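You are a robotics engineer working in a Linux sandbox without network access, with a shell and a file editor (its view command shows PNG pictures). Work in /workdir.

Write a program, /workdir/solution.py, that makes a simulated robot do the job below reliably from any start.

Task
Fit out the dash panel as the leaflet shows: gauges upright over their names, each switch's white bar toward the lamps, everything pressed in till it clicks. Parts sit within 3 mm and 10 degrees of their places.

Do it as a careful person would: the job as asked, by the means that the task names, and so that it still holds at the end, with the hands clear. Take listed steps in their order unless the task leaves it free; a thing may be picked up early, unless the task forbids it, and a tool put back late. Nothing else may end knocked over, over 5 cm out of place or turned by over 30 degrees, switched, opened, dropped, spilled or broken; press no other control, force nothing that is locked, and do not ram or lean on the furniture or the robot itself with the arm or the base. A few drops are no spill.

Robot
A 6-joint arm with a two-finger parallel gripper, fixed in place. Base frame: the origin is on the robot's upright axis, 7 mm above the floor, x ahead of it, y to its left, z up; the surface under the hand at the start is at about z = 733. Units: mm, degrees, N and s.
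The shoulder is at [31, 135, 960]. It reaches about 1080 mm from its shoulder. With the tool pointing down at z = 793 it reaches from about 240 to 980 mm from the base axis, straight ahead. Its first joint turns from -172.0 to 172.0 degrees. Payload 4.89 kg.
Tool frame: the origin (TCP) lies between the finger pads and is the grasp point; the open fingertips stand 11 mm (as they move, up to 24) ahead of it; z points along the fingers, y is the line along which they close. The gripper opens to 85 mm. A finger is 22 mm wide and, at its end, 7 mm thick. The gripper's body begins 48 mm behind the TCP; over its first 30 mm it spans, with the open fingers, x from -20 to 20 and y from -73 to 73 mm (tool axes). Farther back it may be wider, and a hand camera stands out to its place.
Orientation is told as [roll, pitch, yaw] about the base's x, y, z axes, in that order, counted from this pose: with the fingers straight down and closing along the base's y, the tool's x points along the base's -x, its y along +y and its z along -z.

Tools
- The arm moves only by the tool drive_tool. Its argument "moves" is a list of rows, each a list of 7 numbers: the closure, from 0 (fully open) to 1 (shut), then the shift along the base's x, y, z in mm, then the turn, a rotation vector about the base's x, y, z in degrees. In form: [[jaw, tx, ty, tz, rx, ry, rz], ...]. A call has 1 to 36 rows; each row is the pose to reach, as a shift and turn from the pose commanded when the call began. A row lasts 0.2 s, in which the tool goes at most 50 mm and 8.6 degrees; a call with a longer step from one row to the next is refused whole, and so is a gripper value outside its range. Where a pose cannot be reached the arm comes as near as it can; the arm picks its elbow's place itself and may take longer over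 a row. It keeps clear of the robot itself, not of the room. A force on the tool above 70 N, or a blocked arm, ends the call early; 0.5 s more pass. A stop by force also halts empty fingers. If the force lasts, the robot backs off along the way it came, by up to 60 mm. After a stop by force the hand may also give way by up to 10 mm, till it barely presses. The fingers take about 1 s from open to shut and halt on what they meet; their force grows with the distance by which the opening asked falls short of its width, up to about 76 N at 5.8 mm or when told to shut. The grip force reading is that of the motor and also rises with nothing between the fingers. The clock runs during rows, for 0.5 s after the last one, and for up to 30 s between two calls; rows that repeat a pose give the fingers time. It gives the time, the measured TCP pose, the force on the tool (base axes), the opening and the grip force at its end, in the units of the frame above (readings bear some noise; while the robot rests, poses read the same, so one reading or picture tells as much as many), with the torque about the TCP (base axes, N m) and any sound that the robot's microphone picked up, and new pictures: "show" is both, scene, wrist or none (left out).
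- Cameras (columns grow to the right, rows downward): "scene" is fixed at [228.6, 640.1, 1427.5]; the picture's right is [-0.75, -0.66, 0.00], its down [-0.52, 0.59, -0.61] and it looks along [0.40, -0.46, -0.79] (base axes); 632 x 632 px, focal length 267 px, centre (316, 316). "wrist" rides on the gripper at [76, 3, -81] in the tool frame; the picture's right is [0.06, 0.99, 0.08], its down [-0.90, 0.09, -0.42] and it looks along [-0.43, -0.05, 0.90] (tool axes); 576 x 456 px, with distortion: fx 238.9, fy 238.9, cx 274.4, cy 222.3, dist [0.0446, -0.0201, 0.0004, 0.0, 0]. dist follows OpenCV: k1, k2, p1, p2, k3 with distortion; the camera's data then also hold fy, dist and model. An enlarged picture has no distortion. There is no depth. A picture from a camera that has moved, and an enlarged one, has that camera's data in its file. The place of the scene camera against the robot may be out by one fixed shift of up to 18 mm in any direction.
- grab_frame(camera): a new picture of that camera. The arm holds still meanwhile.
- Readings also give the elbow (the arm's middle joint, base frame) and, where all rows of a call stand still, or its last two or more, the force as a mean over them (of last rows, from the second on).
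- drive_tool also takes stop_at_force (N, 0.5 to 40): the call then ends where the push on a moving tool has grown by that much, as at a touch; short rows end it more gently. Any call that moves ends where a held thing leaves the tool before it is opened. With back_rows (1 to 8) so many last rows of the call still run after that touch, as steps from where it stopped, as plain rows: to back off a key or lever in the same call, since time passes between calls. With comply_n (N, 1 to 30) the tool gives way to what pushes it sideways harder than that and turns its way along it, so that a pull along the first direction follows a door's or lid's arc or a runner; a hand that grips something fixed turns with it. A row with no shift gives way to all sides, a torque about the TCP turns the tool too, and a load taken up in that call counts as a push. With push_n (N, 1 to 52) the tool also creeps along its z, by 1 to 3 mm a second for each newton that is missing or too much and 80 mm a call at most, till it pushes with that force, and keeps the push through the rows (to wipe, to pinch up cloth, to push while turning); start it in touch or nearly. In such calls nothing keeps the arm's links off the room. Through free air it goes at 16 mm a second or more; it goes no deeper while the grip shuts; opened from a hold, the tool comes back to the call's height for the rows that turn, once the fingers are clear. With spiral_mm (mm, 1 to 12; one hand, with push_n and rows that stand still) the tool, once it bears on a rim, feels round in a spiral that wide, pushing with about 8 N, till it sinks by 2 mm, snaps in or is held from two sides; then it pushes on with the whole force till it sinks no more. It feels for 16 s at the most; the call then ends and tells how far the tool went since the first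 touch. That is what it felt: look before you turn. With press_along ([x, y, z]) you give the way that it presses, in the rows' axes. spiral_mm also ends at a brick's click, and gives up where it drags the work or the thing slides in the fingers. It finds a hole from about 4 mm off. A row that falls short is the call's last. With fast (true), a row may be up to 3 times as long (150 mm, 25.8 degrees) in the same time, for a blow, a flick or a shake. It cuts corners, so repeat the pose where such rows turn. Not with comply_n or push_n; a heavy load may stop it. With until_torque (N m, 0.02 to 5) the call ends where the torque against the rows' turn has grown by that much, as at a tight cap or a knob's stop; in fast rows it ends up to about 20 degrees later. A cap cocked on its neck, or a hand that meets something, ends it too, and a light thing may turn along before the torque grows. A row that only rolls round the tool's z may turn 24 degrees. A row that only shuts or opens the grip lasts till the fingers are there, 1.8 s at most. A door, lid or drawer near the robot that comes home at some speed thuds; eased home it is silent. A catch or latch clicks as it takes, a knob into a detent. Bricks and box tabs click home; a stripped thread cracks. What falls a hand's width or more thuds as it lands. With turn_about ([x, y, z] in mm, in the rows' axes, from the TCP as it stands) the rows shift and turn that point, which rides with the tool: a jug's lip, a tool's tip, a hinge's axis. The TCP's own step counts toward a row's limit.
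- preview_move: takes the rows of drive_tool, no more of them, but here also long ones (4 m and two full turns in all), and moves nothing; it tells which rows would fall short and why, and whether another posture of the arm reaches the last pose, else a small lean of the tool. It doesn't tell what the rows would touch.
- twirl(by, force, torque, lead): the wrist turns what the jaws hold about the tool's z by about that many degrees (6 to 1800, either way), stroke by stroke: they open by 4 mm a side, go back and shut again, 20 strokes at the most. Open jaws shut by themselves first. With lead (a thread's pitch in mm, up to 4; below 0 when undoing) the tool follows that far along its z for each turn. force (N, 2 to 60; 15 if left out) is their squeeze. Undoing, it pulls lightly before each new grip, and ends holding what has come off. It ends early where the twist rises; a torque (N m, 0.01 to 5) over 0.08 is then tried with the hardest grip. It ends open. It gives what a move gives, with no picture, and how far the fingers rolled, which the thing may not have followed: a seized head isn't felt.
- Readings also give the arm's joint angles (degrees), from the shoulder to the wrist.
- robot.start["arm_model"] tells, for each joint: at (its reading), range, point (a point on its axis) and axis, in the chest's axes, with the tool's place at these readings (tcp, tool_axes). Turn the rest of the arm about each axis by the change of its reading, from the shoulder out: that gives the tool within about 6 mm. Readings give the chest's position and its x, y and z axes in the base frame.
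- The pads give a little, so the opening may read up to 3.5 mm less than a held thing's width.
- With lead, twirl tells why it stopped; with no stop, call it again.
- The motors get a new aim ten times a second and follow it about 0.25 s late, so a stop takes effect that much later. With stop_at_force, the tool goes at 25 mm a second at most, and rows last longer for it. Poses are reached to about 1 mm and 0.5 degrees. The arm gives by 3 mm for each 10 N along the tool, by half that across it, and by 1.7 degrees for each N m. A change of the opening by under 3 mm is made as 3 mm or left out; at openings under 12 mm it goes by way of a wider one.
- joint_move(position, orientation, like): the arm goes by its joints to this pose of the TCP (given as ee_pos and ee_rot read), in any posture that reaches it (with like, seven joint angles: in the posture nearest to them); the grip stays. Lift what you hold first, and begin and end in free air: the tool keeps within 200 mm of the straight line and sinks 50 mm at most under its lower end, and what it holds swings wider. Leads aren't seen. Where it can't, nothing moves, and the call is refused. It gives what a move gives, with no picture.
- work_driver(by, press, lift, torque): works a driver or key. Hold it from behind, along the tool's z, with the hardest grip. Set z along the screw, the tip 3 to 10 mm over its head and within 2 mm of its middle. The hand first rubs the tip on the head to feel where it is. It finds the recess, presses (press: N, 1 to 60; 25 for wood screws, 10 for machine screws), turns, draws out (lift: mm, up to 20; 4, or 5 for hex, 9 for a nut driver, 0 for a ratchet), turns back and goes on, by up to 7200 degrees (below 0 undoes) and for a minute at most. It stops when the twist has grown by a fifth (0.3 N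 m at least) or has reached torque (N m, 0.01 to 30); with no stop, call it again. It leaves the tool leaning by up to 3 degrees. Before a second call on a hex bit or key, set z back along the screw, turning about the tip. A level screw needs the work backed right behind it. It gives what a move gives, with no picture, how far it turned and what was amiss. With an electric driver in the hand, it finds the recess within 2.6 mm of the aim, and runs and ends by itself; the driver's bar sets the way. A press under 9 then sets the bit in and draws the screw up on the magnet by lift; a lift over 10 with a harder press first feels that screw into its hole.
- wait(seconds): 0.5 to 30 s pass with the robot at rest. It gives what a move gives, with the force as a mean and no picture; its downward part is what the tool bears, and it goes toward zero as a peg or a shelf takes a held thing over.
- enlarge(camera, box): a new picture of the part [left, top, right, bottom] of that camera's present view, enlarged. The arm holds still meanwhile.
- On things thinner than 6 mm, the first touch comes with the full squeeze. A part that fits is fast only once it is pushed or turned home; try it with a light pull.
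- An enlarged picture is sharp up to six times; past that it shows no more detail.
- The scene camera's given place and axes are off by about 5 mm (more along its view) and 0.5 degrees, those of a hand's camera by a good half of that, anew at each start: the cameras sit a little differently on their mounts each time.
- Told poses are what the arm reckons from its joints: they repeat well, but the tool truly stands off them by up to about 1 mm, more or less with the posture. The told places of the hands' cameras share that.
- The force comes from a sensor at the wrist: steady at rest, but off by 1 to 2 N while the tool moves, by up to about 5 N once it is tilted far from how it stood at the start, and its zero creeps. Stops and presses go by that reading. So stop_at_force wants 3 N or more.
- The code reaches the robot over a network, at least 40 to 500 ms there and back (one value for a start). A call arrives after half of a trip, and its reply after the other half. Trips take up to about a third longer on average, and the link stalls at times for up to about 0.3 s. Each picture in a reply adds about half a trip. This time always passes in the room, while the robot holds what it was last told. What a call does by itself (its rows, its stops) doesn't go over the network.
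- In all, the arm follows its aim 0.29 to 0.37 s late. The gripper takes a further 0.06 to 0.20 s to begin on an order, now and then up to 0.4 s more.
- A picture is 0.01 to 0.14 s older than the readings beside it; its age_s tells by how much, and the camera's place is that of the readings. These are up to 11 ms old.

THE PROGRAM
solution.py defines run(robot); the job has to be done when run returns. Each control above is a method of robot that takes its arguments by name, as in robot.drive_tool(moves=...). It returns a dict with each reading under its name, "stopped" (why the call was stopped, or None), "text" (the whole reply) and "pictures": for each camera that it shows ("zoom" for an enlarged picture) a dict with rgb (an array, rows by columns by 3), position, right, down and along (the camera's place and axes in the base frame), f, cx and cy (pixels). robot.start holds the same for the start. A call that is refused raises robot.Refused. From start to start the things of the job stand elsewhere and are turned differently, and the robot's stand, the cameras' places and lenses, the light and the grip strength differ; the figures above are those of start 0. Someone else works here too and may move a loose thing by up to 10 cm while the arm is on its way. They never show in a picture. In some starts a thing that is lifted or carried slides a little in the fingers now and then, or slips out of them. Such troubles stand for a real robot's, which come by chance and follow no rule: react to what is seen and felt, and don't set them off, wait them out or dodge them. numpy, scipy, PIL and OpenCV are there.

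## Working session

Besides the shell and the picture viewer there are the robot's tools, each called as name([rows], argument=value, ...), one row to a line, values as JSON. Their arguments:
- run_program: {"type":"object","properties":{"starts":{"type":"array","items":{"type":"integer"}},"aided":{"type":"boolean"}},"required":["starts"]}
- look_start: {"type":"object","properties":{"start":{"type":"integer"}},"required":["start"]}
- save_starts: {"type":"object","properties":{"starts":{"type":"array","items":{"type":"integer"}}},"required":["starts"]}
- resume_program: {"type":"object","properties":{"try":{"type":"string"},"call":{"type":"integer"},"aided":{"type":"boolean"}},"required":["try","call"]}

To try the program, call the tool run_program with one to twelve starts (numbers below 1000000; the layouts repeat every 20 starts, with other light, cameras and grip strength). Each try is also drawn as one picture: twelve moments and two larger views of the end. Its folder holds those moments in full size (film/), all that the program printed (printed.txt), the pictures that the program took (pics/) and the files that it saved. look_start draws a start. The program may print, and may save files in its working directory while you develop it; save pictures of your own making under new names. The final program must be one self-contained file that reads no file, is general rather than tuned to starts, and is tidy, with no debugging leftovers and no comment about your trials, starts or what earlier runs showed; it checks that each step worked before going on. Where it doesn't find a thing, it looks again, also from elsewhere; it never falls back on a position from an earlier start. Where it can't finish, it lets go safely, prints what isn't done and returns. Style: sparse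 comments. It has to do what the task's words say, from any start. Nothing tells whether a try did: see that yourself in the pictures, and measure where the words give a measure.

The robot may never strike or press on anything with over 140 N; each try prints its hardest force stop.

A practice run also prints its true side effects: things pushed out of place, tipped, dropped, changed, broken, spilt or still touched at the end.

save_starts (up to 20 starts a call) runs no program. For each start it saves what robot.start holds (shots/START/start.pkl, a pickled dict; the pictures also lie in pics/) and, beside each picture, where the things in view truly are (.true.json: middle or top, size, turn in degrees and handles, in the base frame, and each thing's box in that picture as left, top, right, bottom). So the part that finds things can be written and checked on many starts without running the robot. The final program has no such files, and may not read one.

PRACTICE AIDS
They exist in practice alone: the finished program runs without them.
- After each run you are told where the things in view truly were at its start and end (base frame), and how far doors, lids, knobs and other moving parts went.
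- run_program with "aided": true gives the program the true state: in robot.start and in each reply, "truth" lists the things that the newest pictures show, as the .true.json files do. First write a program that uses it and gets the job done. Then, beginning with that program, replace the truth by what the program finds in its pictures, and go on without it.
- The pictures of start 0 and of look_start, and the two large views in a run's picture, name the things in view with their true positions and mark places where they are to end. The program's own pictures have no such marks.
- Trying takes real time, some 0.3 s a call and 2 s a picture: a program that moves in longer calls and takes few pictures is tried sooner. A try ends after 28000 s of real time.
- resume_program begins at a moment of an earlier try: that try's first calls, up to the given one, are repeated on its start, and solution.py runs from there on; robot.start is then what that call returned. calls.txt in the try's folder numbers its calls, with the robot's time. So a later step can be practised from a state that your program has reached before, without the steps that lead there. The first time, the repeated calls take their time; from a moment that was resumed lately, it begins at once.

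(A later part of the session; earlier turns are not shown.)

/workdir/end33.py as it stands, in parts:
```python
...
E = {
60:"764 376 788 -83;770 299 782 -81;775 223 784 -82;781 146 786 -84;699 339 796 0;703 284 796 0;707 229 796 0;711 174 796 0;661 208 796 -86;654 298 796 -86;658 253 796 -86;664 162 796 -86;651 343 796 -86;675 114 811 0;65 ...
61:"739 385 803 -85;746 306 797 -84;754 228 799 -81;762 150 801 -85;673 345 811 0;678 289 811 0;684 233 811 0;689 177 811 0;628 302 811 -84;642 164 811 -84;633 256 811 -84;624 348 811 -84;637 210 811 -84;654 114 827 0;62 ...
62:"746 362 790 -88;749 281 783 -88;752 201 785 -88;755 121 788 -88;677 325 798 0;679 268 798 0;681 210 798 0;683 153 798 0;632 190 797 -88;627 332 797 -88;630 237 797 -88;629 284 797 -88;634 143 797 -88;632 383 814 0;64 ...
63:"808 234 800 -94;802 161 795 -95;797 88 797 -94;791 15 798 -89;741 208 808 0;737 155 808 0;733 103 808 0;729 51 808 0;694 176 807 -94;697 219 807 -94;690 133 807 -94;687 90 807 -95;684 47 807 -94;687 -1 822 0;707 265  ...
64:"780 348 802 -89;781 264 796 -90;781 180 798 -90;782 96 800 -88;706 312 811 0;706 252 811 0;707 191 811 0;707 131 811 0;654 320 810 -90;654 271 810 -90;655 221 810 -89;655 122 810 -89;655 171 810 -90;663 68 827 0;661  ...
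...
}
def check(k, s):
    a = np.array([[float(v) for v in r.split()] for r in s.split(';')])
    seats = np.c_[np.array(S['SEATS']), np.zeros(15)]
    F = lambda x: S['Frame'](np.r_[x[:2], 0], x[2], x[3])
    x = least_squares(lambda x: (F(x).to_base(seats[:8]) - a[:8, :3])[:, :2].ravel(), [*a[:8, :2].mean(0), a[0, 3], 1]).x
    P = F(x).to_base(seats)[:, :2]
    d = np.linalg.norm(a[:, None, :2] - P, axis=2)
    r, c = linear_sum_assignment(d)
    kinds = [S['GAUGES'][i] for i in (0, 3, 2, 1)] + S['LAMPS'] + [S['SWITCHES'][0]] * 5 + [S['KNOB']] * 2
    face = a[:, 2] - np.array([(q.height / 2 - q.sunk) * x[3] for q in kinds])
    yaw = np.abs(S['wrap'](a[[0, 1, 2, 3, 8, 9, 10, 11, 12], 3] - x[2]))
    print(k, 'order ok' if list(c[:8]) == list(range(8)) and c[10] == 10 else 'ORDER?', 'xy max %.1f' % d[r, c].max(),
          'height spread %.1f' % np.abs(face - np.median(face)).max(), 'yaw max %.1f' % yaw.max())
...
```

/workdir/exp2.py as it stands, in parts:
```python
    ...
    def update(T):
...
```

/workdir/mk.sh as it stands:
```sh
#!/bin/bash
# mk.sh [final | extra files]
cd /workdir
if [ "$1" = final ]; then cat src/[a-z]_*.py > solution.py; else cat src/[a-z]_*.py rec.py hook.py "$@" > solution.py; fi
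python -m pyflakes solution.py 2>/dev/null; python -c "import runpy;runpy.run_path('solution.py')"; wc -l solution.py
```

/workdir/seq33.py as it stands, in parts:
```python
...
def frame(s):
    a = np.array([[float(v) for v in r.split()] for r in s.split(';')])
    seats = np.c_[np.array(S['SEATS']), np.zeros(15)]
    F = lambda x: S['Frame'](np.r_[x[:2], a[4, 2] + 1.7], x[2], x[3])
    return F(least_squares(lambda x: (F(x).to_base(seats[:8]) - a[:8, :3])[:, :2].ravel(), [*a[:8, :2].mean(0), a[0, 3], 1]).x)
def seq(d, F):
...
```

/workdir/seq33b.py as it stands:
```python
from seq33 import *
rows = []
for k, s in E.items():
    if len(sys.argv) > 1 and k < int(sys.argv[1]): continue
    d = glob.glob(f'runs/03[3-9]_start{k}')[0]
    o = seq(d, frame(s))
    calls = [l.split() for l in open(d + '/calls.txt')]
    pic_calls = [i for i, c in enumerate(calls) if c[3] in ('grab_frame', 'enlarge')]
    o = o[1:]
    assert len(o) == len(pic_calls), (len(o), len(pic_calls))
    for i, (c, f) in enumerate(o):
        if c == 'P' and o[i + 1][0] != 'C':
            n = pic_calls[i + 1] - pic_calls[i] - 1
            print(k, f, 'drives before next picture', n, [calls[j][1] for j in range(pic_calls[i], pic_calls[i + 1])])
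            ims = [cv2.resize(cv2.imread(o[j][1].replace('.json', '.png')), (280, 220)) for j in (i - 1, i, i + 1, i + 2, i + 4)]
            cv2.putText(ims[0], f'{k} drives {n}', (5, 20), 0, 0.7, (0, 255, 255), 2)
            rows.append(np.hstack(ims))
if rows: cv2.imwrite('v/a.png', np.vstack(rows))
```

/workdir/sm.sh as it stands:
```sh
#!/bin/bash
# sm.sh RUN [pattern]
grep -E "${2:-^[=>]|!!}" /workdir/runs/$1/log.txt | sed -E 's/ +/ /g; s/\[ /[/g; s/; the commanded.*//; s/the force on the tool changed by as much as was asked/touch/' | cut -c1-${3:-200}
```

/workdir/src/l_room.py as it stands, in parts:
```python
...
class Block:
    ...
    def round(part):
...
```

```bash
cd /workdir && python - <<'EOF'
s = open('end33.py').read()
add = '''7312:"787 269 790 -93;783 194 784 -94;779 119 786 -93;775 44 788 -93;719 241 798 0;716 187 798 0;713 133 798 0;710 79 798 0;673 251 797 -93;666 118 797 -93;668 162 797 -93;670 207 797 -93;663 74 797 -93;682 299 813 0;668 25 813 0",
20453:"784 232 796 -95;777 157 790 -95;769 82 792 -96;762 8 794 -95;715 207 804 0;709 153 804 0;704 99 804 0;699 46 804 0;665 175 803 -95;657 87 803 -95;661 131 803 -95;669 219 803 -95;652 42 803 -96;654 -6 819 0;681 266 819 0",
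31874:"815 240 795 -94;807 167 790 -96;799 95 792 -96;791 22 793 -96;747 216 803 0;741 164 803 0;736 112 803 0;730 60 803 0;698 186 802 -96;689 100 802 -96;694 143 802 -96;684 57 802 -96;703 229 802 -96;715 274 817 0;686 10 817 0",
48095:"774 311 787 -90;773 236 782 -90;773 160 783 -89;773 84 785 -90;707 280 795 0;706 225 795 0;706 171 795 0;706 116 795 0;660 153 795 -90;660 243 795 -90;660 198 795 -91;659 109 795 -90;660 288 795 -91;666 60 810 0;667 336 810 0",
155216:"821 236 799 -97;812 160 793 -96;803 83 795 -96;794 6 797 -95;749 212 807 0;743 157 807 0;737 102 807 0;730 47 807 0;682 44 806 -96;688 89 806 -97;693 135 806 -97;698 180 806 -96;703 225 806 -96;716 273 822 0;684 -6 822 0",
367137:"793 238 797 -97;786 161 792 -95;778 85 794 -95;770 8 796 -96;722 213 805 0;717 157 805 0;711 102 805 0;706 47 805 0;662 89 805 -96;675 225 805 -95;667 134 805 -96;658 44 805 -96;671 180 805 -96;660 -6 821 0;687 274 821 0",
590058:"819 239 785 -97;812 164 779 -95;805 89 781 -96;797 14 783 -92;750 213 793 0;745 160 793 0;739 106 793 0;734 52 793 0;691 93 792 -96;687 49 792 -96;696 137 792 -96;700 181 792 -96;704 226 792 -95;689 0 808 0;716 273 808 0",
842379:"746 361 788 -86;751 288 783 -86;757 215 785 -86;763 141 786 -85;683 325 796 0;687 273 796 0;691 220 796 0;695 167 796 0;641 286 795 -86;651 156 795 -86;644 243 795 -85;638 329 795 -86;648 200 795 -85;661 110 810 0;641 377 810 0",
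}
def check'''
open('end33.py', 'w').write(s.replace('}\ndef check', add))
EOF
python end33.py | tail -8; python seq33.py | tail -8; python seq33b.py 100; grep -v "drive_tool$\|enlarge$\|grab_frame$" runs/034_start31874/calls.txt | head
```

```text
7312 order ok xy max 0.7 height spread 0.8 yaw max 0.9
20453 order ok xy max 0.6 height spread 0.9 yaw max 0.6
31874 order ok xy max 0.7 height spread 0.5 yaw max 2.2
48095 order ok xy max 0.8 height spread 0.7 yaw max 1.2
155216 order ok xy max 1.1 height spread 0.3 yaw max 1.7
367137 order ok xy max 0.8 height spread 0.7 yaw max 1.3
590058 order ok xy max 0.6 height spread 0.8 yaw max 3.6
842379 order ok xy max 0.9 height spread 0.5 yaw max 0.6
7312 23 15 wiiPC wiiPwiiPwiiPwiiPPPwiiPPwiiPC wiiPC wiiPC wiiPC wiiPC wiiPC wiiPC iiiiwiiPC wiiPC wiiPC wiiPC wiiPC wiiPC wiiPC iiiiiiii
20453 16 15 wiiPC wiiPC wiiPC wiiPC wiiPC wiiPC wiiPC wiiPC iiiiwiiPC wiiPC wiiPC wiiPC wiiPwiiPC wiiPC wiiPC iiiiiiiii
31874 16 15 wiiPC wiiPC wiiPC wiiPC wiiPC wiiPC wiiPC wiiPC iiiiwiiPC wiiPC wiiPC wiiPC wiiPwiiPC wiiPC wiiPC iiiiiiii
48095 15 15 wiiPC wiiPC wiiPC wiiPC wiiPC wiiPC wiiPC wiiPC iiiiwiiPC wiiPC wiiPC wiiPC wiiPC wiiPC wiiPC iiiiiiiii
155216 15 15 wiiPC wiiPC wiiPC wiiPC wiiPC wiiPC wiiPC wiiPC iiiiwiiPC wiiPC wiiPC wiiPC wiiPC wiiPC wiiPC iiiiiii
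367137 16 15 wiiPC wiiPC wiiPwiiPC wiiPC wiiPC wiiPC wiiPC wiiPC iiiiwiiPC wiiPC wiiPC wiiPC wiiPC wiiPC wiiPC iiiiiiii
590058 15 15 wiiPC wiiPC wiiPC wiiPC wiiPC wiiPC wiiPC wiiPC iiiiiwiiPC wiiPC wiiPC wiiPC wiiPC wiiPC wiiPC iiiiiiiii
842379 15 15 wiiPC wiiPC wiiPC wiiPC wiiPC wiiPC wiiPC wiiPC iiiiwiiPC wiiPC wiiPC wiiPC wiiPC wiiPC wiiPC iiiiiii
7312 runs/034_start7312/pics/069_zoom.json drives before next picture 11 ['100.9', '101.9', '103.8', '104.7', '105.6', '106.5', '108.7', '110.0', '111.8', '113.0', '115.9', '117.4']
7312 runs/034_start7312/pics/090_zoom.json drives before next picture 11 ['125.7', '127.3', '129.2', '130.1', '131.0', '131.9', '133.7', '135.0', '137.1', '138.2', '141.1', '142.8']
7312 runs/034_start7312/pics/112_zoom.json drives before next picture 4 ['158.9', '160.5', '162.6', '164.3', '166.3']
7312 runs/034_start7312/pics/125_zoom.json drives before next picture 9 ['181.6', '183.2', '186.3', '187.3', '188.2', '189.1', '190.8', '192.1', '202.6', '204.1']
7312 runs/034_start7312/pics/137_zoom.json drives before next picture 1 ['204.2', '207.9']
7312 runs/034_start7312/pics/139_zoom.json drives before next picture 4 ['208.0', '211.1', '212.6', '214.1', '215.8']
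7312 runs/034_start7312/pics/152_zoom.json drives before next picture 5 ['232.7', '234.3', '237.2', '238.9', '240.2', '244.4']
7312 runs/034_start7312/pics/159_zoom.json drives before next picture 4 ['244.6', '248.4', '249.9', '251.4', '253.8']
20453 runs/034_start20453/pics/376_zoom.json drives before next picture 1 ['602.8', '607.9']
31874 runs/034_start31874/pics/385_zoom.json drives before next picture 8 ['606.8', '608.6', '610.6', '612.4', '613.8', '615.5', '616.7', '619.7', '621.5']
367137 runs/034_start367137/pics/095_zoom.json drives before next picture 1 ['156.8', '158.9']
```

View /workdir/v/a.png

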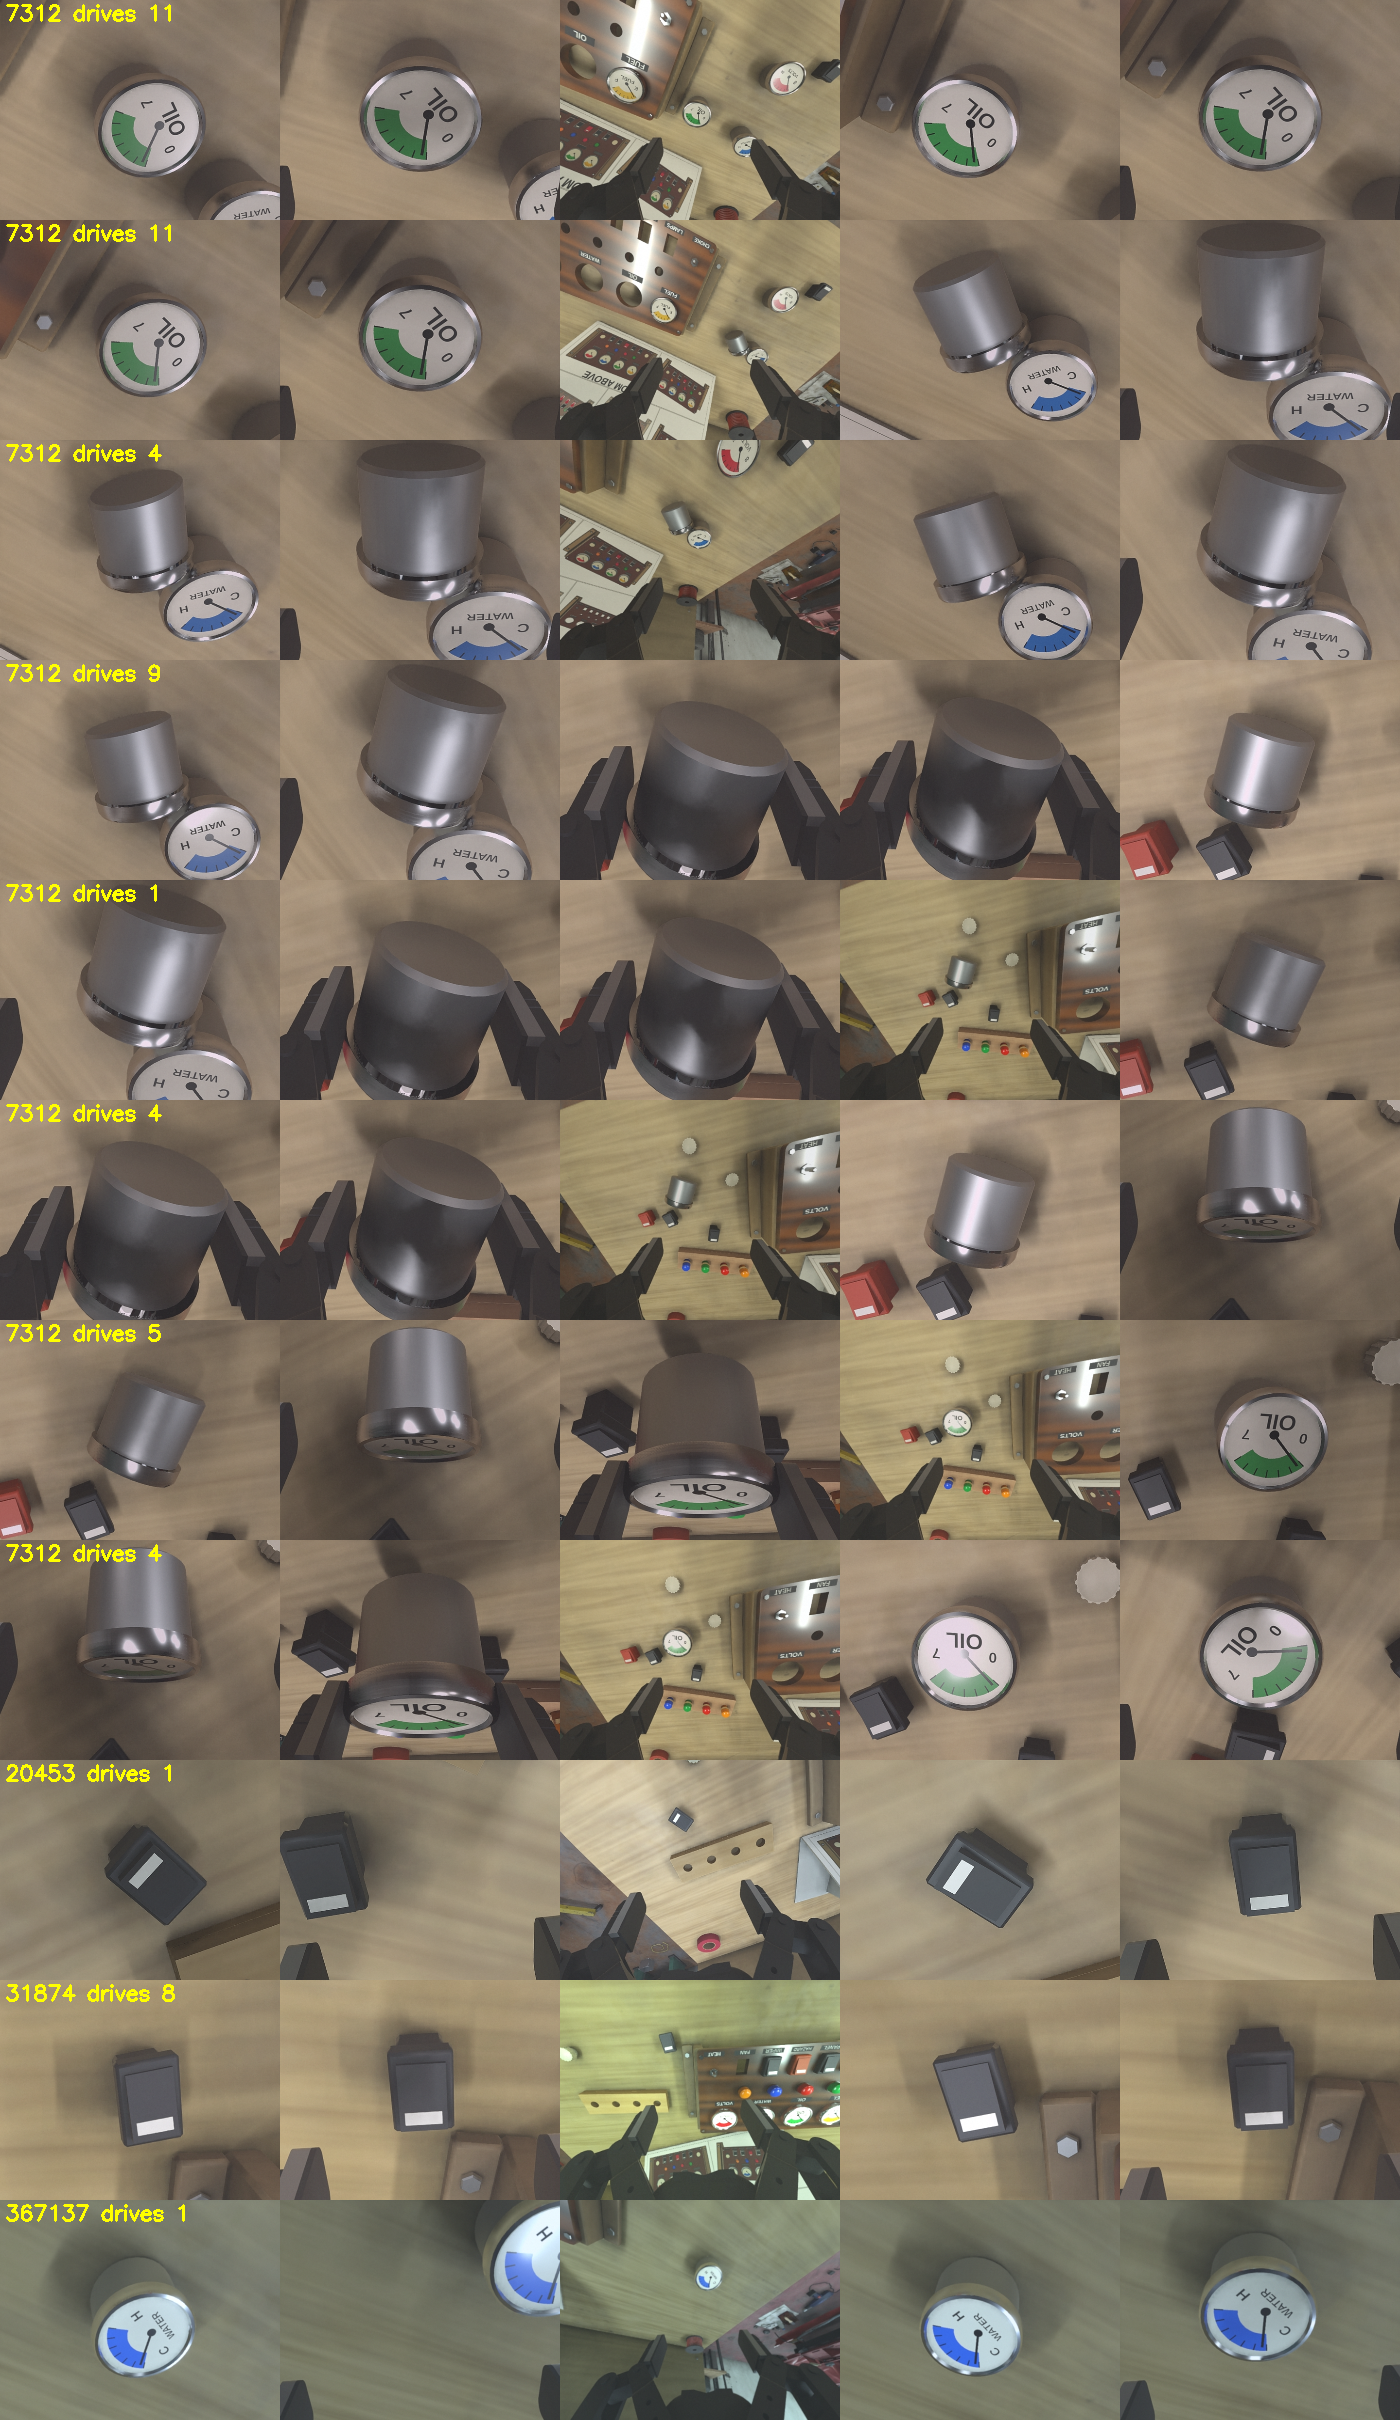

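```bash
cd /workdir && cp solution.py final_v1.py && ./mk.sh && cat hook.py | head -80; cat s2.sh
```

```text
1745 solution.py

import time as _time, traceback as _tb
_run=run
_COL={'fuel':'yellow','oil':'green','water':'blue','volts':'red'}
def _fmt(x,R):
    if isinstance(x,Part):
        s=f'<{x.kind} {x.middle.round(1)} y{x.yaw:.0f} t{x.tilt:.0f} s{x.score:.2f}'
        T=[t for t in R.truth or [] if t['name'].split()[-1]==x.kind.name and _COL.get(t['name'].split()[0],t['name'].split()[0])==x.kind.colour]
        if T:
            t=min(T,key=lambda t:np.linalg.norm(t['centre']-x.middle)); s+=f" | err {(x.middle-t['centre']).round(1)} y{t['yaw']:.0f} t{t['tilt']}"
        return s+'>'
    if isinstance(x,Pose): return f'Pose({x.tcp.round(1)} y{x.yaw:.0f} l{x.lean:.0f})'
    if isinstance(x,(list,tuple)): return '['+', '.join(_fmt(v,R) for v in x if isinstance(v,(Part,Pose,float,bool)))+']'
    if isinstance(x,float): return f'{x:.2f}'
    return str(x) if isinstance(x,(Kind,bool,int,np.bool_,type(None))) else ''
def _hook(R):
    depth=[0]
    def wrapf(owner,name,enter=False,top=False):
        f=owner[name] if isinstance(owner,dict) else getattr(owner,name)
        def g(*a,**k):
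            if enter: R.log('>',name,*[_fmt(x,R).split(' | ')[0] for x in a]); R.tag=name+' '+' '.join(str(getattr(x,'kind',x)) for x in a if isinstance(x,(Part,Kind)))
            leaf=isinstance(owner,dict); depth[0]+=leaf
            try: r=f(*a,**k)
            finally: depth[0]-=leaf
            if not enter and not(top and depth[0]): R.log('=',name,*[_fmt(x,R) for x in a if not isinstance(x,list)],'->',_fmt(r,R))
            if name=='survey':
                b=a[0]; pickle.dump((b.panel.origin,b.panel.yaw,b.panel.scale,b.mount),open('cal.pkl','wb')); R.log('CAL',b.panel,b.mount,len(b.loose),[str(s.kind)[0] for s in b.seats],_fmt(b.loose,R))
            return r
        if isinstance(owner,dict): owner[name]=g
        else: setattr(owner,name,g)
    G=_run.__globals__
    for n in ('identify','choose_grip','follow_slide'): wrapf(G,n)
    for n in ('judge','edge_support'): wrapf(G,n,top=True)
    for n in ('look_round','inspect'): wrapf(Bench,n)
    wrapf(Bench,'survey',True); wrapf(Bench,'find',True); wrapf(Bench,'read_leaflet',True)
    for n in ('pick','insert','press_top','set_down','check','withdraw'): wrapf(Job,n,True)
    wrapf(Job,'free_place'); wrapf(Job,'pick')
    fit=Bench.find
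    def find(b,kind):
        def enc(p): return (str(p.kind),p.foot,p.axes,p.scale,p.buried,p.score)
        j=R.job
        R.states[R.n]=dict(panel=vars(b.panel),mount=b.mount,fixtures=[vars(f) for f in b.fixtures],seats=[enc(s) for s in b.seats],filled=[s in b.filled for s in b.seats],clicked=[s in j.clicked for s in b.seats],loose=[enc(p) for p in b.loose],ground=b.ground,clicks=b.arm.clicks,jaw=b.arm.jaw)
        pickle.dump(R.states,open('states.pkl','wb')); R.log('STATE',R.n)
        return fit(b,kind)
    Bench.find=find
    init=Job.__init__
    def ji(j,r): init(j,r); R.job=j
    Job.__init__=ji; R.states={}
def _restore(j,s):
    KN={str(k):k for k in KINDS}; b=j.bench
    dec=lambda e:Part(KN[e[0]],*e[1:])
    b.panel=Frame(**s['panel']); b.mount=s['mount']; b.fixtures=[Block(**f) for f in s['fixtures']]; b.leaflet=[f for f in b.fixtures if f.slope][0]; b.fixtures=panel_blocks(b.panel)+b.fixtures[[f is b.leaflet for f in b.fixtures].index(True):]
    b.seats=[dec(e) for e in s['seats']]; b.filled={x for x,f in zip(b.seats,s['filled']) if f}; j.clicked={x for x,f in zip(b.seats,s['clicked']) if f}
    b.loose=[dec(e) for e in s['loose']]; b.ground=s['ground']; j.arm.clicks=s['clicks']; j.arm.jaw=s['jaw']; j.arm.picture()
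def run(robot):
    R=Rec(robot); _hook(R); t=_time.process_time(); _run(R); R.log('CPU',_time.process_time()-t)
#!/bin/bash
# compact log
./sm.sh $1 "${2:-^= (inspect|DROP|choose_grip|free_place|pick|look_round)|^> (find|set_down|press_top|check)|CPU|!!.*(left|pop|thud|70 N|block)}" 900 | sed -E 's/^= inspect.*-> /I /; s/^= choose_grip.*-> /G /; s/^= pick.*-> /P /; s/^= look_round [a-z ]*->/L/; s/^= edge_support (<[a-z ]*).*(err[^>]*)> ->/E \1 \2/; s/^= follow_slide <([a-z ]*) (\[[^]]*\] y[-0-9]* t[0-9]*).*-> <[a-z ]*/F \1 \2 -> /; s/^ # ([0-9]*)[^!]*!!/#\1 /; s/<[a-z]* [a-z]* \[/</g; s/([0-9]{3})\.[0-9]?/\1/g' | cut -c1-${3:-170}
```

run_program(starts=[31874], aided=true)

```text
start 31874: the program ran to its end; ended at 764 s after 429 calls; force stops 0; side effects: none; picture: runs/035_start31874/film.png
truly, at the start (base frame, mm): fuel gauge middle [930.0, 487.0, 761.0], turned -75.0 degrees; oil gauge middle [760.0, 523.0, 767.0], turned -96.0 degrees; water gauge middle [787.0, 376.0, 765.0], turned -98.0 degrees; volts gauge middle [908.0, 393.0, 763.0], turned -113.0 degrees; green warning lamp middle [753.0, -169.0, 767.0], turned -67.0 degrees; red warning lamp middle [761.0, -123.0, 767.0], turned -37.0 degrees; blue warning lamp middle [746.0, -216.0, 767.0], turned 25.0 degrees; orange warning lamp middle [738.0, -262.0, 767.0], turned -114.0 degrees; black rocker switch middle [691.0, -94.0, 758.0], turned -84.0 degrees; black rocker switch middle [641.0, 344.0, 758.0], turned 87.0 degrees; red rocker switch middle [663.0, -158.0, 758.0], turned 55.0 degrees; black rocker switch middle [610.0, -54.0, 758.0], turned -87.0 degrees; black rocker switch middle [540.0, -47.0, 758.0], turned -60.0 degrees; cream knob middle [625.0,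 -250.0, 752.0], turned -127.0 degrees; cream knob middle [712.0, 373.0, 752.0], turned -85.0 degrees; lamp block middle [750.0, -193.0, 752.0], turned -99.0 degrees
truly, at the end (base frame, mm): fuel gauge middle [815.0, 240.0, 795.0], turned -94.0 degrees; oil gauge middle [807.0, 167.0, 790.0], turned -96.0 degrees; water gauge middle [799.0, 95.0, 792.0], turned -96.0 degrees; volts gauge middle [791.0, 22.0, 793.0], turned -96.0 degrees; green warning lamp middle [747.0, 216.0, 803.0], turned -3.0 degrees; red warning lamp middle [741.0, 164.0, 803.0], turned -22.0 degrees; blue warning lamp middle [736.0, 112.0, 803.0], turned 78.0 degrees; orange warning lamp middle [730.0, 60.0, 803.0], turned -91.0 degrees; black rocker switch middle [698.0, 186.0, 802.0], turned -96.0 degrees; black rocker switch middle [689.0, 100.0, 802.0], turned -96.0 degrees; red rocker switch middle [694.0, 143.0, 802.0], turned -96.0 degrees; black rocker switch middle [684.0, 57.0, 802.0], turned -96.0 degrees; black rocker switch middle [703.0, 229.0, 802.0], turned -96.0 degrees; cream knob middle [715.0, 274.0, 817.0], turned -113.0 degrees; cream knob middle [686.0, 10.0, 817.0], turned -122.0 degrees; leaflet middle [1026.0, -6.0, 878.0], turned -82.0 degrees
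The panel is fitted out and every part clicked.
```

```bash
cd /workdir && cat > cmp.py <<'EOF'
from seq33 import *
F = frame(E[31874])
for d in ('runs/034_start31874', 'runs/035_start31874'):
    o = seq(d, F)
    o = [x for x in o if 'true' not in x[1]][1:]
    calls = [l.split() for l in open(d + '/calls.txt')]
    pc = [i for i, c in enumerate(calls) if c[3] in ('grab_frame', 'enlarge')]
    print(d, len(o), len(pc))
    n = 0
    for i, (c, f) in enumerate(o):
        if c == 'C':
            n += 1
            t = [float(calls[j][1]) for j in range(pc[i], pc[i + 1])]
            print(' ', n, 'call', pc[i] + 1, len(t) - 1, np.diff(t).round(1).tolist())
EOF
python cmp.py
```

```text
runs/034_start31874 102 102
  1 call 38 11 [1.1, 1.0, 1.0, 1.9, 3.3, 1.8, 1.7, 1.0, 2.1, 1.4, 2.8]
  2 call 61 8 [4.7, 1.8, 1.7, 1.5, 1.0, 2.6, 1.4, 2.5]
  3 call 82 10 [1.2, 1.0, 1.0, 4.0, 1.8, 1.9, 1.0, 2.7, 1.3, 3.7]
  4 call 107 16 [4.0, 1.8, 1.8, 1.4, 1.4, 1.0, 2.3, 1.4, 2.2, 1.2, 2.9, 1.8, 1.8, 1.8, 1.8, 2.0]
  5 call 135 12 [1.1, 1.0, 1.0, 2.9, 1.8, 1.6, 1.4, 1.4, 1.0, 2.0, 1.4, 2.7]
  6 call 159 8 [3.3, 1.8, 1.6, 1.3, 1.0, 2.1, 1.4, 2.8]
  7 call 179 6 [2.1, 7.2, 1.0, 1.6, 1.4, 2.9]
  8 call 197 7 [3.1, 1.8, 1.6, 1.0, 2.7, 1.4, 1.8]
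  9 call 221 20 [1.1, 1.0, 1.0, 2.8, 1.8, 1.6, 1.4, 1.4, 1.0, 1.8, 1.5, 0.9, 1.3, 2.8, 1.8, 1.8, 1.8, 1.8, 1.8, 2.8]
  10 call 255 17 [3.2, 1.8, 1.8, 1.4, 1.4, 1.0, 1.8, 1.6, 1.6, 1.2, 2.8, 1.8, 1.8, 1.8, 1.8, 1.8, 2.8]
  11 call 287 16 [3.1, 1.8, 1.6, 1.4, 1.0, 1.8, 1.4, 3.4, 1.2, 2.9, 1.8, 1.8, 1.8, 1.8, 1.8, 2.4]
  12 call 317 16 [3.2, 1.8, 1.6, 1.4, 1.0, 2.0, 1.4, 3.2, 1.2, 2.8, 1.8, 1.8, 1.8, 1.8, 1.8, 1.8]
  13 call 360 18 [1.1, 1.9, 18.4, 1.8, 1.6, 1.3, 1.0, 2.3, 1.4, 1.2, 1.2, 2.8, 1.8, 1.8, 1.8, 1.1, 1.4, 2.5]
  14 call 390 16 [2.7, 1.8, 1.6, 1.4, 1.4, 1.0, 2.0, 1.4, 1.6, 1.2, 2.9, 1.8, 1.8, 1.8, 1.8, 2.2]
  15 call 421 15 [2.7, 1.8, 1.6, 1.4, 1.0, 1.8, 1.4, 1.7, 1.2, 2.8, 1.8, 1.8, 1.8, 1.8, 2.0]
runs/035_start31874 98 98
  1 call 38 11 [1.2, 1.0, 1.0, 3.5, 1.8, 1.8, 1.6, 1.0, 2.0, 1.4, 2.8]
  2 call 61 9 [1.2, 1.8, 8.6, 1.8, 1.8, 1.0, 2.6, 1.4, 2.6]
  3 call 85 8 [2.2, 8.4, 1.8, 1.6, 1.0, 2.5, 1.4, 2.9]
  4 call 105 16 [4.0, 1.8, 1.8, 1.4, 1.4, 1.0, 1.8, 1.4, 2.2, 1.2, 2.7, 1.8, 1.8, 1.8, 1.8, 2.0]
  5 call 133 7 [3.1, 1.8, 1.8, 1.0, 1.9, 1.3, 2.8]
  6 call 152 8 [3.2, 1.8, 1.6, 1.4, 1.0, 2.0, 1.4, 2.8]
  7 call 175 9 [1.2, 1.0, 2.8, 1.8, 1.6, 1.0, 2.0, 1.4, 2.8]
  8 call 196 7 [3.2, 1.8, 1.6, 1.0, 2.0, 1.4, 1.8]
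  9 call 221 18 [3.1, 1.8, 1.6, 1.4, 1.4, 1.0, 1.8, 1.5, 1.6, 1.2, 2.8, 1.8, 1.8, 1.8, 1.8, 1.6, 2.0, 2.6]
  10 call 254 16 [3.1, 1.8, 1.6, 1.4, 1.0, 2.0, 1.4, 1.6, 1.2, 2.9, 1.8, 1.8, 1.8, 1.8, 1.8, 2.6]
  11 call 283 17 [2.2, 4.1, 1.8, 1.6, 1.4, 1.0, 2.0, 1.4, 3.4, 1.2, 2.8, 1.8, 1.8, 1.8, 1.8, 1.8, 2.4]
  12 call 313 18 [1.1, 1.9, 10.1, 1.8, 1.6, 1.4, 1.0, 1.8, 1.4, 3.2, 1.2, 2.9, 1.8, 1.7, 1.9, 1.8, 1.7, 1.9]
  13 call 343 18 [1.1, 1.1, 2.7, 1.8, 1.6, 1.4, 1.0, 1.8, 1.4, 1.7, 1.2, 2.8, 1.8, 1.8, 1.8, 1.8, 1.8, 2.5]
  14 call 373 16 [2.7, 1.8, 1.6, 1.4, 1.4, 1.0, 1.8, 1.5, 1.6, 1.2, 2.7, 1.8, 1.8, 1.8, 1.8, 2.2]
  15 call 403 16 [1.1, 2.3, 1.8, 1.6, 1.4, 1.0, 1.8, 1.4, 1.7, 1.1, 2.7, 1.8, 1.8, 1.8, 1.8, 2.0]
```

```bash
cd /workdir && cat rec.py; cat res.sh; ls runs/035_start31874
```

```text
import pickle
np.set_printoptions(precision=2,suppress=True,linewidth=160)
STD=('time','ee_pos','ee_rot','wrist_force','torque','finger_gap','grasp_force','joint','elbow','chest','mean force','stops so far')
class Rec:
    """Practice wrapper: logs replies and picture data to files."""
    def __init__(s,robot):
        s.r=robot; s.start=robot.start; s.Refused=robot.Refused; s.meta=[]; s.last=robot.start; s.tag=''; s.n=0; s.truth=robot.start.get('truth'); s.f=open('log.txt','w')
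    def log(s,*a): print(*a,file=s.f,flush=True)
    def __getattr__(s,name):
        def call(**kw):
            import inspect
            who=[f.function for f in inspect.stack(0)[1:6]]
            who='<'.join(w for w in who if w not in('drive','run','<module>','g','_run_code','do','fit'))
            r=getattr(s.r,name)(**kw); s.n+=1
            if 'ee_pos' in r:
                s.last=r
                s.log('  #',s.n,r['time'],who,r['ee_pos'],r['ee_rot'],'F',r.get('mean force',r['wrist_force']),'g',r['finger_gap'],r['grasp_force'],*['!!'+l for l in r['text'].split('\n') if not l.startswith(STD)])
            for c,p in (r.get('pictures') or {}).items():
                s.truth=r.get('truth')
                L=s.last; hand=(np.array(L['ee_pos']),Rotation.from_euler('xyz',L['ee_rot'],degrees=True).as_matrix()@TOOL_DOWN,L['finger_gap'])
                s.log('  # pic',len(s.meta),who)
                s.meta.append(dict({k:v for k,v in p.items() if k!='rgb'},hand=hand,tag=s.tag,who=who,truth=s.truth,n=s.n,cam=c))
                pickle.dump(s.meta,open('meta.pkl','wb'))
            return r
        return call

#!/bin/bash
# res.sh RUN CALL [extra]: builds a solution that continues from that state
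cd /workdir
python - "$1" "$2" <<'PY'
import pickle,sys
s=pickle.load(open(f'runs/{sys.argv[1]}/states.pkl','rb'))[int(sys.argv[2])]
open('x2.py','w').write(f'''
_S=pickle.loads({pickle.dumps(s)!r})
_hook1=_hook
def _hook(R):
    _hook1(R)
    def fp(b):
        _restore(R.job,_S); pickle.dump((b.panel.origin,b.panel.yaw,b.panel.scale,b.mount),open('cal.pkl','wb'))
    Bench.find_panel=fp; Bench.read_leaflet=Bench.survey=lambda b:None
''')
PY
./mk.sh x2.py $3 $4
cal.pkl
calls.txt
film
film.png
log.txt
meta.pkl
pics
printed.txt
solution.py
states.pkl
```

```bash
cd /workdir && printf 'def run(robot):\n    print(robot.start["text"])\n' > solution.py && sed -n 358,380p runs/034_start31874/calls.txt | tr '\n' ';'; grep -n "press_top" runs/035_start31874/log.txt | sed -n 38,52p | cut -c1-170
```

```text
358 638.0 s drive_tool;359 642.1 s drive_tool;360 642.2 s enlarge;361 643.3 s drive_tool;362 645.2 s drive_tool;363 663.6 s drive_tool;364 665.4 s drive_tool;365 667.0 s drive_tool;366 668.3 s drive_tool;367 669.3 s drive_tool;368 671.6 s drive_tool;369 673.0 s drive_tool;370 674.2 s drive_tool;371 675.4 s drive_tool;372 678.2 s drive_tool;373 680.0 s drive_tool;374 681.8 s drive_tool;375 683.6 s drive_tool;376 684.7 s drive_tool;377 686.1 s drive_tool;378 688.6 s drive_tool;379 688.7 s grab_frame;380 689.0 s enlarge;476:  # 323 595.5 move<press_top<insert [678.3, 101.1, 866.7] [0.0, -0.2, -6.0] F [0.5, -0.4, -0.3] g 0.0 47.0
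477:  # 324 596.7 set_gap<press_top<insert [678.5, 101.1, 866.5] [0.0, -0.2, -6.1] F [0.41, -0.18, -0.37] g 0.0 47.3
478:  # 325 599.6 shift<press_top<insert [678.5, 101.3, 841.0] [0.0, -0.2, -6.1] F [0.2, -0.3, 0.5] g 0.0 57.0 !!stopped in row 11: the force on the tool changed by as mu
479:  # 326 601.4 shift<push<press_top [678.5, 101.4, 840.8] [0.0, -0.5, -6.2] F [-3.46, -0.05, 13.26] g 0.0 56.8
480:  # 327 603.1 shift<push<press_top [678.4, 101.4, 840.5] [0.0, -0.8, -6.2] F [-8.15, 0.0, 26.52] g 0.0 57.1
481:  # 328 605.0 shift<push<press_top [678.4, 101.4, 840.7] [0.0, -1.1, -6.2] F [-11.42, 0.11, 37.67] g 0.0 57.2
482:  # 329 606.8 shift<push<press_top [677.8, 101.3, 839.3] [0.0, -1.3, -6.2] F [-16.41, 0.11, 48.59] g 0.0 56.8 !!heard: snap
483:  # 330 608.5 shift<press_top<insert [677.8, 101.2, 866.0] [0.0, -0.2, -6.1] F [0.4, -0.3, -0.2] g 0.0 47.2
517:> press_top  <black switch [684.3  57.4 802. ] y-96 t0 s0.00
518:  # 353 646.6 move<press_top<insert [673.7, 58.6, 866.6] [-0.2, -0.1, -6.1] F [0.3, 0.0, -0.3] g 0.0 51.6
519:  # 354 647.8 set_gap<press_top<insert [673.7, 58.6, 866.6] [-0.2, -0.1, -6.1] F [0.37, -0.26, -0.13] g 0.0 51.8
520:  # 355 650.6 shift<press_top<insert [673.9, 58.5, 841.2] [-0.2, -0.1, -6.1] F [0.8, -0.1, 0.3] g 0.0 56.6 !!stopped in row 11: the force on the tool changed by as mu
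521:  # 356 652.4 shift<push<press_top [674.0, 58.4, 840.9] [-0.2, -0.4, -6.0] F [-3.63, -0.03, 13.45] g 0.0 56.9
522:  # 357 654.2 shift<push<press_top [673.9, 58.4, 840.7] [-0.2, -0.8, -6.0] F [-7.29, 0.43, 26.68] g 0.0 56.2
523:  # 358 656.0 shift<push<press_top [674.1, 58.5, 840.5] [-0.2, -1.1, -6.0] F [-10.39, 0.73, 37.85] g 0.0 56.5
```

resume_program(try="034_start31874", call=375)

```text
start 31874: the program ran to its end; ended at 684 s after 0 calls; force stops 0; side effects: dp switch3 is still touched; picture: runs/036_start31874/film.png
truly, at the start (base frame, mm): fuel gauge middle [930.0, 487.0, 761.0], turned -75.0 degrees; oil gauge middle [760.0, 523.0, 767.0], turned -96.0 degrees; water gauge middle [787.0, 376.0, 765.0], turned -98.0 degrees; volts gauge middle [908.0, 393.0, 763.0], turned -113.0 degrees; green warning lamp middle [753.0, -169.0, 767.0], turned -67.0 degrees; red warning lamp middle [761.0, -123.0, 767.0], turned -37.0 degrees; blue warning lamp middle [746.0, -216.0, 767.0], turned 25.0 degrees; orange warning lamp middle [738.0, -262.0, 767.0], turned -114.0 degrees; black rocker switch middle [691.0, -94.0, 758.0], turned -84.0 degrees; black rocker switch middle [641.0, 344.0, 758.0], turned 87.0 degrees; red rocker switch middle [663.0, -158.0, 758.0], turned 55.0 degrees; black rocker switch middle [610.0, -54.0, 758.0], turned -87.0 degrees; black rocker switch middle [540.0, -47.0, 758.0], turned -60.0 degrees; cream knob middle [625.0, -250.0, 752.0], turned -127.0 degrees; cream knob middle [712.0, 373.0, 752.0], turned -85.0 degrees; lamp block middle [750.0, -193.0, 752.0], turned -99.0 degrees
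truly, at the end (base frame, mm): fuel gauge middle [815.0, 240.0, 795.0], turned -94.0 degrees; oil gauge middle [807.0, 167.0, 790.0], turned -96.0 degrees; water gauge middle [799.0, 95.0, 792.0], turned -96.0 degrees; volts gauge middle [791.0, 22.0, 793.0], turned -96.0 degrees; green warning lamp middle [747.0, 216.0, 803.0], turned -13.0 degrees; red warning lamp middle [741.0, 164.0, 803.0], turned -23.0 degrees; blue warning lamp middle [736.0, 112.0, 803.0], turned 80.0 degrees; black rocker switch middle [698.0, 186.0, 802.0], turned -96.0 degrees; black rocker switch middle [689.0, 100.0, 802.0], turned -96.0 degrees; red rocker switch middle [694.0, 143.0, 802.0], turned -96.0 degrees; black rocker switch middle [685.0, 57.0, 803.0], turned -96.0 degrees; black rocker switch middle [703.0, 229.0, 802.0], turned -96.0 degrees; cream knob middle [625.0, -250.0, 752.0], turned -127.0 degrees; cream knob middle [712.0, 373.0, 752.0], turned -85.0 degrees; lamp block middle [750.0, -193.0, 752.0], turned -99.0 degrees; leaflet middle [1026.0, -6.0, 878.0], turned -82.0 degrees
time: 683.6
ee_pos: [673.5, 58.6, 840.5]
ee_rot: [0.0, -1.2, -6.3]
wrist_force: [-11.8, 0.8, 40.2]
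mean force: [-11.8, 0.89, 39.73]
torque: [0.03, -0.14, -0.21]
finger_gap: 0.0
grasp_force: 57.2
joint angles: [-7.1, 28.1, 0.0, 102.5, 131.8, 90.0, -0.8]
elbow: [259.0, -18.1, 1335.2]
joints allow a turn about the tool's z of: [170.0, -170.0]
chest position: [-1.2, 0.1, 960.0]
chest axes: [[1.0, 0.0, 0.0012], [0.0, 1.0, 0.0], [-0.0012, 0.0, 1.0]]
```

resume_program(try="034_start31874", call=376)

```text
start 31874: the program ran to its end; ended at 685 s after 0 calls; force stops 1, the hardest at 70 N; side effects: dp switch3 is still touched; picture: runs/037_start31874/film.png
truly, at the start (base frame, mm): fuel gauge middle [930.0, 487.0, 761.0], turned -75.0 degrees; oil gauge middle [760.0, 523.0, 767.0], turned -96.0 degrees; water gauge middle [787.0, 376.0, 765.0], turned -98.0 degrees; volts gauge middle [908.0, 393.0, 763.0], turned -113.0 degrees; green warning lamp middle [753.0, -169.0, 767.0], turned -67.0 degrees; red warning lamp middle [761.0, -123.0, 767.0], turned -37.0 degrees; blue warning lamp middle [746.0, -216.0, 767.0], turned 25.0 degrees; orange warning lamp middle [738.0, -262.0, 767.0], turned -114.0 degrees; black rocker switch middle [691.0, -94.0, 758.0], turned -84.0 degrees; black rocker switch middle [641.0, 344.0, 758.0], turned 87.0 degrees; red rocker switch middle [663.0, -158.0, 758.0], turned 55.0 degrees; black rocker switch middle [610.0, -54.0, 758.0], turned -87.0 degrees; black rocker switch middle [540.0, -47.0, 758.0], turned -60.0 degrees; cream knob middle [625.0, -250.0, 752.0], turned -127.0 degrees; cream knob middle [712.0, 373.0, 752.0], turned -85.0 degrees; lamp block middle [750.0, -193.0, 752.0], turned -99.0 degrees
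truly, at the end (base frame, mm): fuel gauge middle [815.0, 240.0, 795.0], turned -94.0 degrees; oil gauge middle [807.0, 167.0, 790.0], turned -96.0 degrees; water gauge middle [799.0, 95.0, 792.0], turned -96.0 degrees; volts gauge middle [791.0, 22.0, 793.0], turned -96.0 degrees; green warning lamp middle [747.0, 216.0, 803.0], turned -13.0 degrees; red warning lamp middle [741.0, 164.0, 803.0], turned -23.0 degrees; blue warning lamp middle [736.0, 112.0, 803.0], turned 80.0 degrees; black rocker switch middle [698.0, 186.0, 802.0], turned -96.0 degrees; black rocker switch middle [689.0, 100.0, 802.0], turned -96.0 degrees; red rocker switch middle [694.0, 143.0, 802.0], turned -96.0 degrees; black rocker switch middle [684.0, 57.0, 802.0], turned -96.0 degrees; black rocker switch middle [703.0, 229.0, 802.0], turned -96.0 degrees; cream knob middle [625.0, -250.0, 752.0], turned -127.0 degrees; cream knob middle [712.0, 373.0, 752.0], turned -85.0 degrees; lamp block middle [750.0, -193.0, 752.0], turned -99.0 degrees; leaflet middle [1026.0, -6.0, 878.0], turned -82.0 degrees
time: 684.7
ee_pos: [674.1, 58.8, 840.0]
ee_rot: [0.0, -1.1, -6.1]
wrist_force: [-1.7, -0.5, 1.9]
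torque: [0.05, 0.08, 0.0]
finger_gap: 0.0
grasp_force: 56.8
joint angles: [-7.0, 28.1, 0.0, 102.5, 131.6, 90.0, -0.9]
elbow: [259.1, -18.1, 1335.1]
joints allow a turn about the tool's z of: [170.0, -170.0]
chest position: [-0.1, -0.0, 959.9]
chest axes: [[1.0, 0.0, 0.0], [0.0, 1.0, 0.0001], [0.0, -0.0001, 1.0]]
heard: snap
stops so far: 1, the hardest at 70 N
stopped in row 3: the force on the tool passed its limit at 70 N (the readings are from after the stop); the commanded pose is now the measured one
```

```bash
cd /workdir && ./mk.sh final && cmp solution.py final_v1.py && echo restored
```

```text
1663 solution.py
restored
```

```bash
cd /workdir && cmp solution.py runs/034_start31874/solution.py && echo same-as-tested && python - <<'EOF'
import ast, re, collections
src = open('solution.py').read(); tree = ast.parse(src)
used = collections.Counter(n.id for n in ast.walk(tree) if isinstance(n, ast.Name) and isinstance(n.ctx, ast.Load))
used.update(n.attr for n in ast.walk(tree) if isinstance(n, ast.Attribute) and isinstance(n.ctx, ast.Load))
defs = [n.name for n in ast.walk(tree) if isinstance(n, (ast.FunctionDef, ast.ClassDef))]
defs += [a.asname or a.name for n in ast.walk(tree) if isinstance(n, (ast.Import, ast.ImportFrom)) for a in n.names]
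defs += [t.id for n in tree.body if isinstance(n, ast.Assign) for t in ast.walk(n.targets[0]) if isinstance(t, ast.Name)]
print('unused:', [d for d in defs if not used[d] and not d.startswith('__')])
print('longest line', max(map(len, src.splitlines())), 'prints', src.count('print('), 'suspicious', re.findall(r'truth|open\(|pickle|imwrite|TODO|debug|trial', src))
EOF
```

```text
same-as-tested
unused: ['run']
longest line 120 prints 1 suspicious []
```

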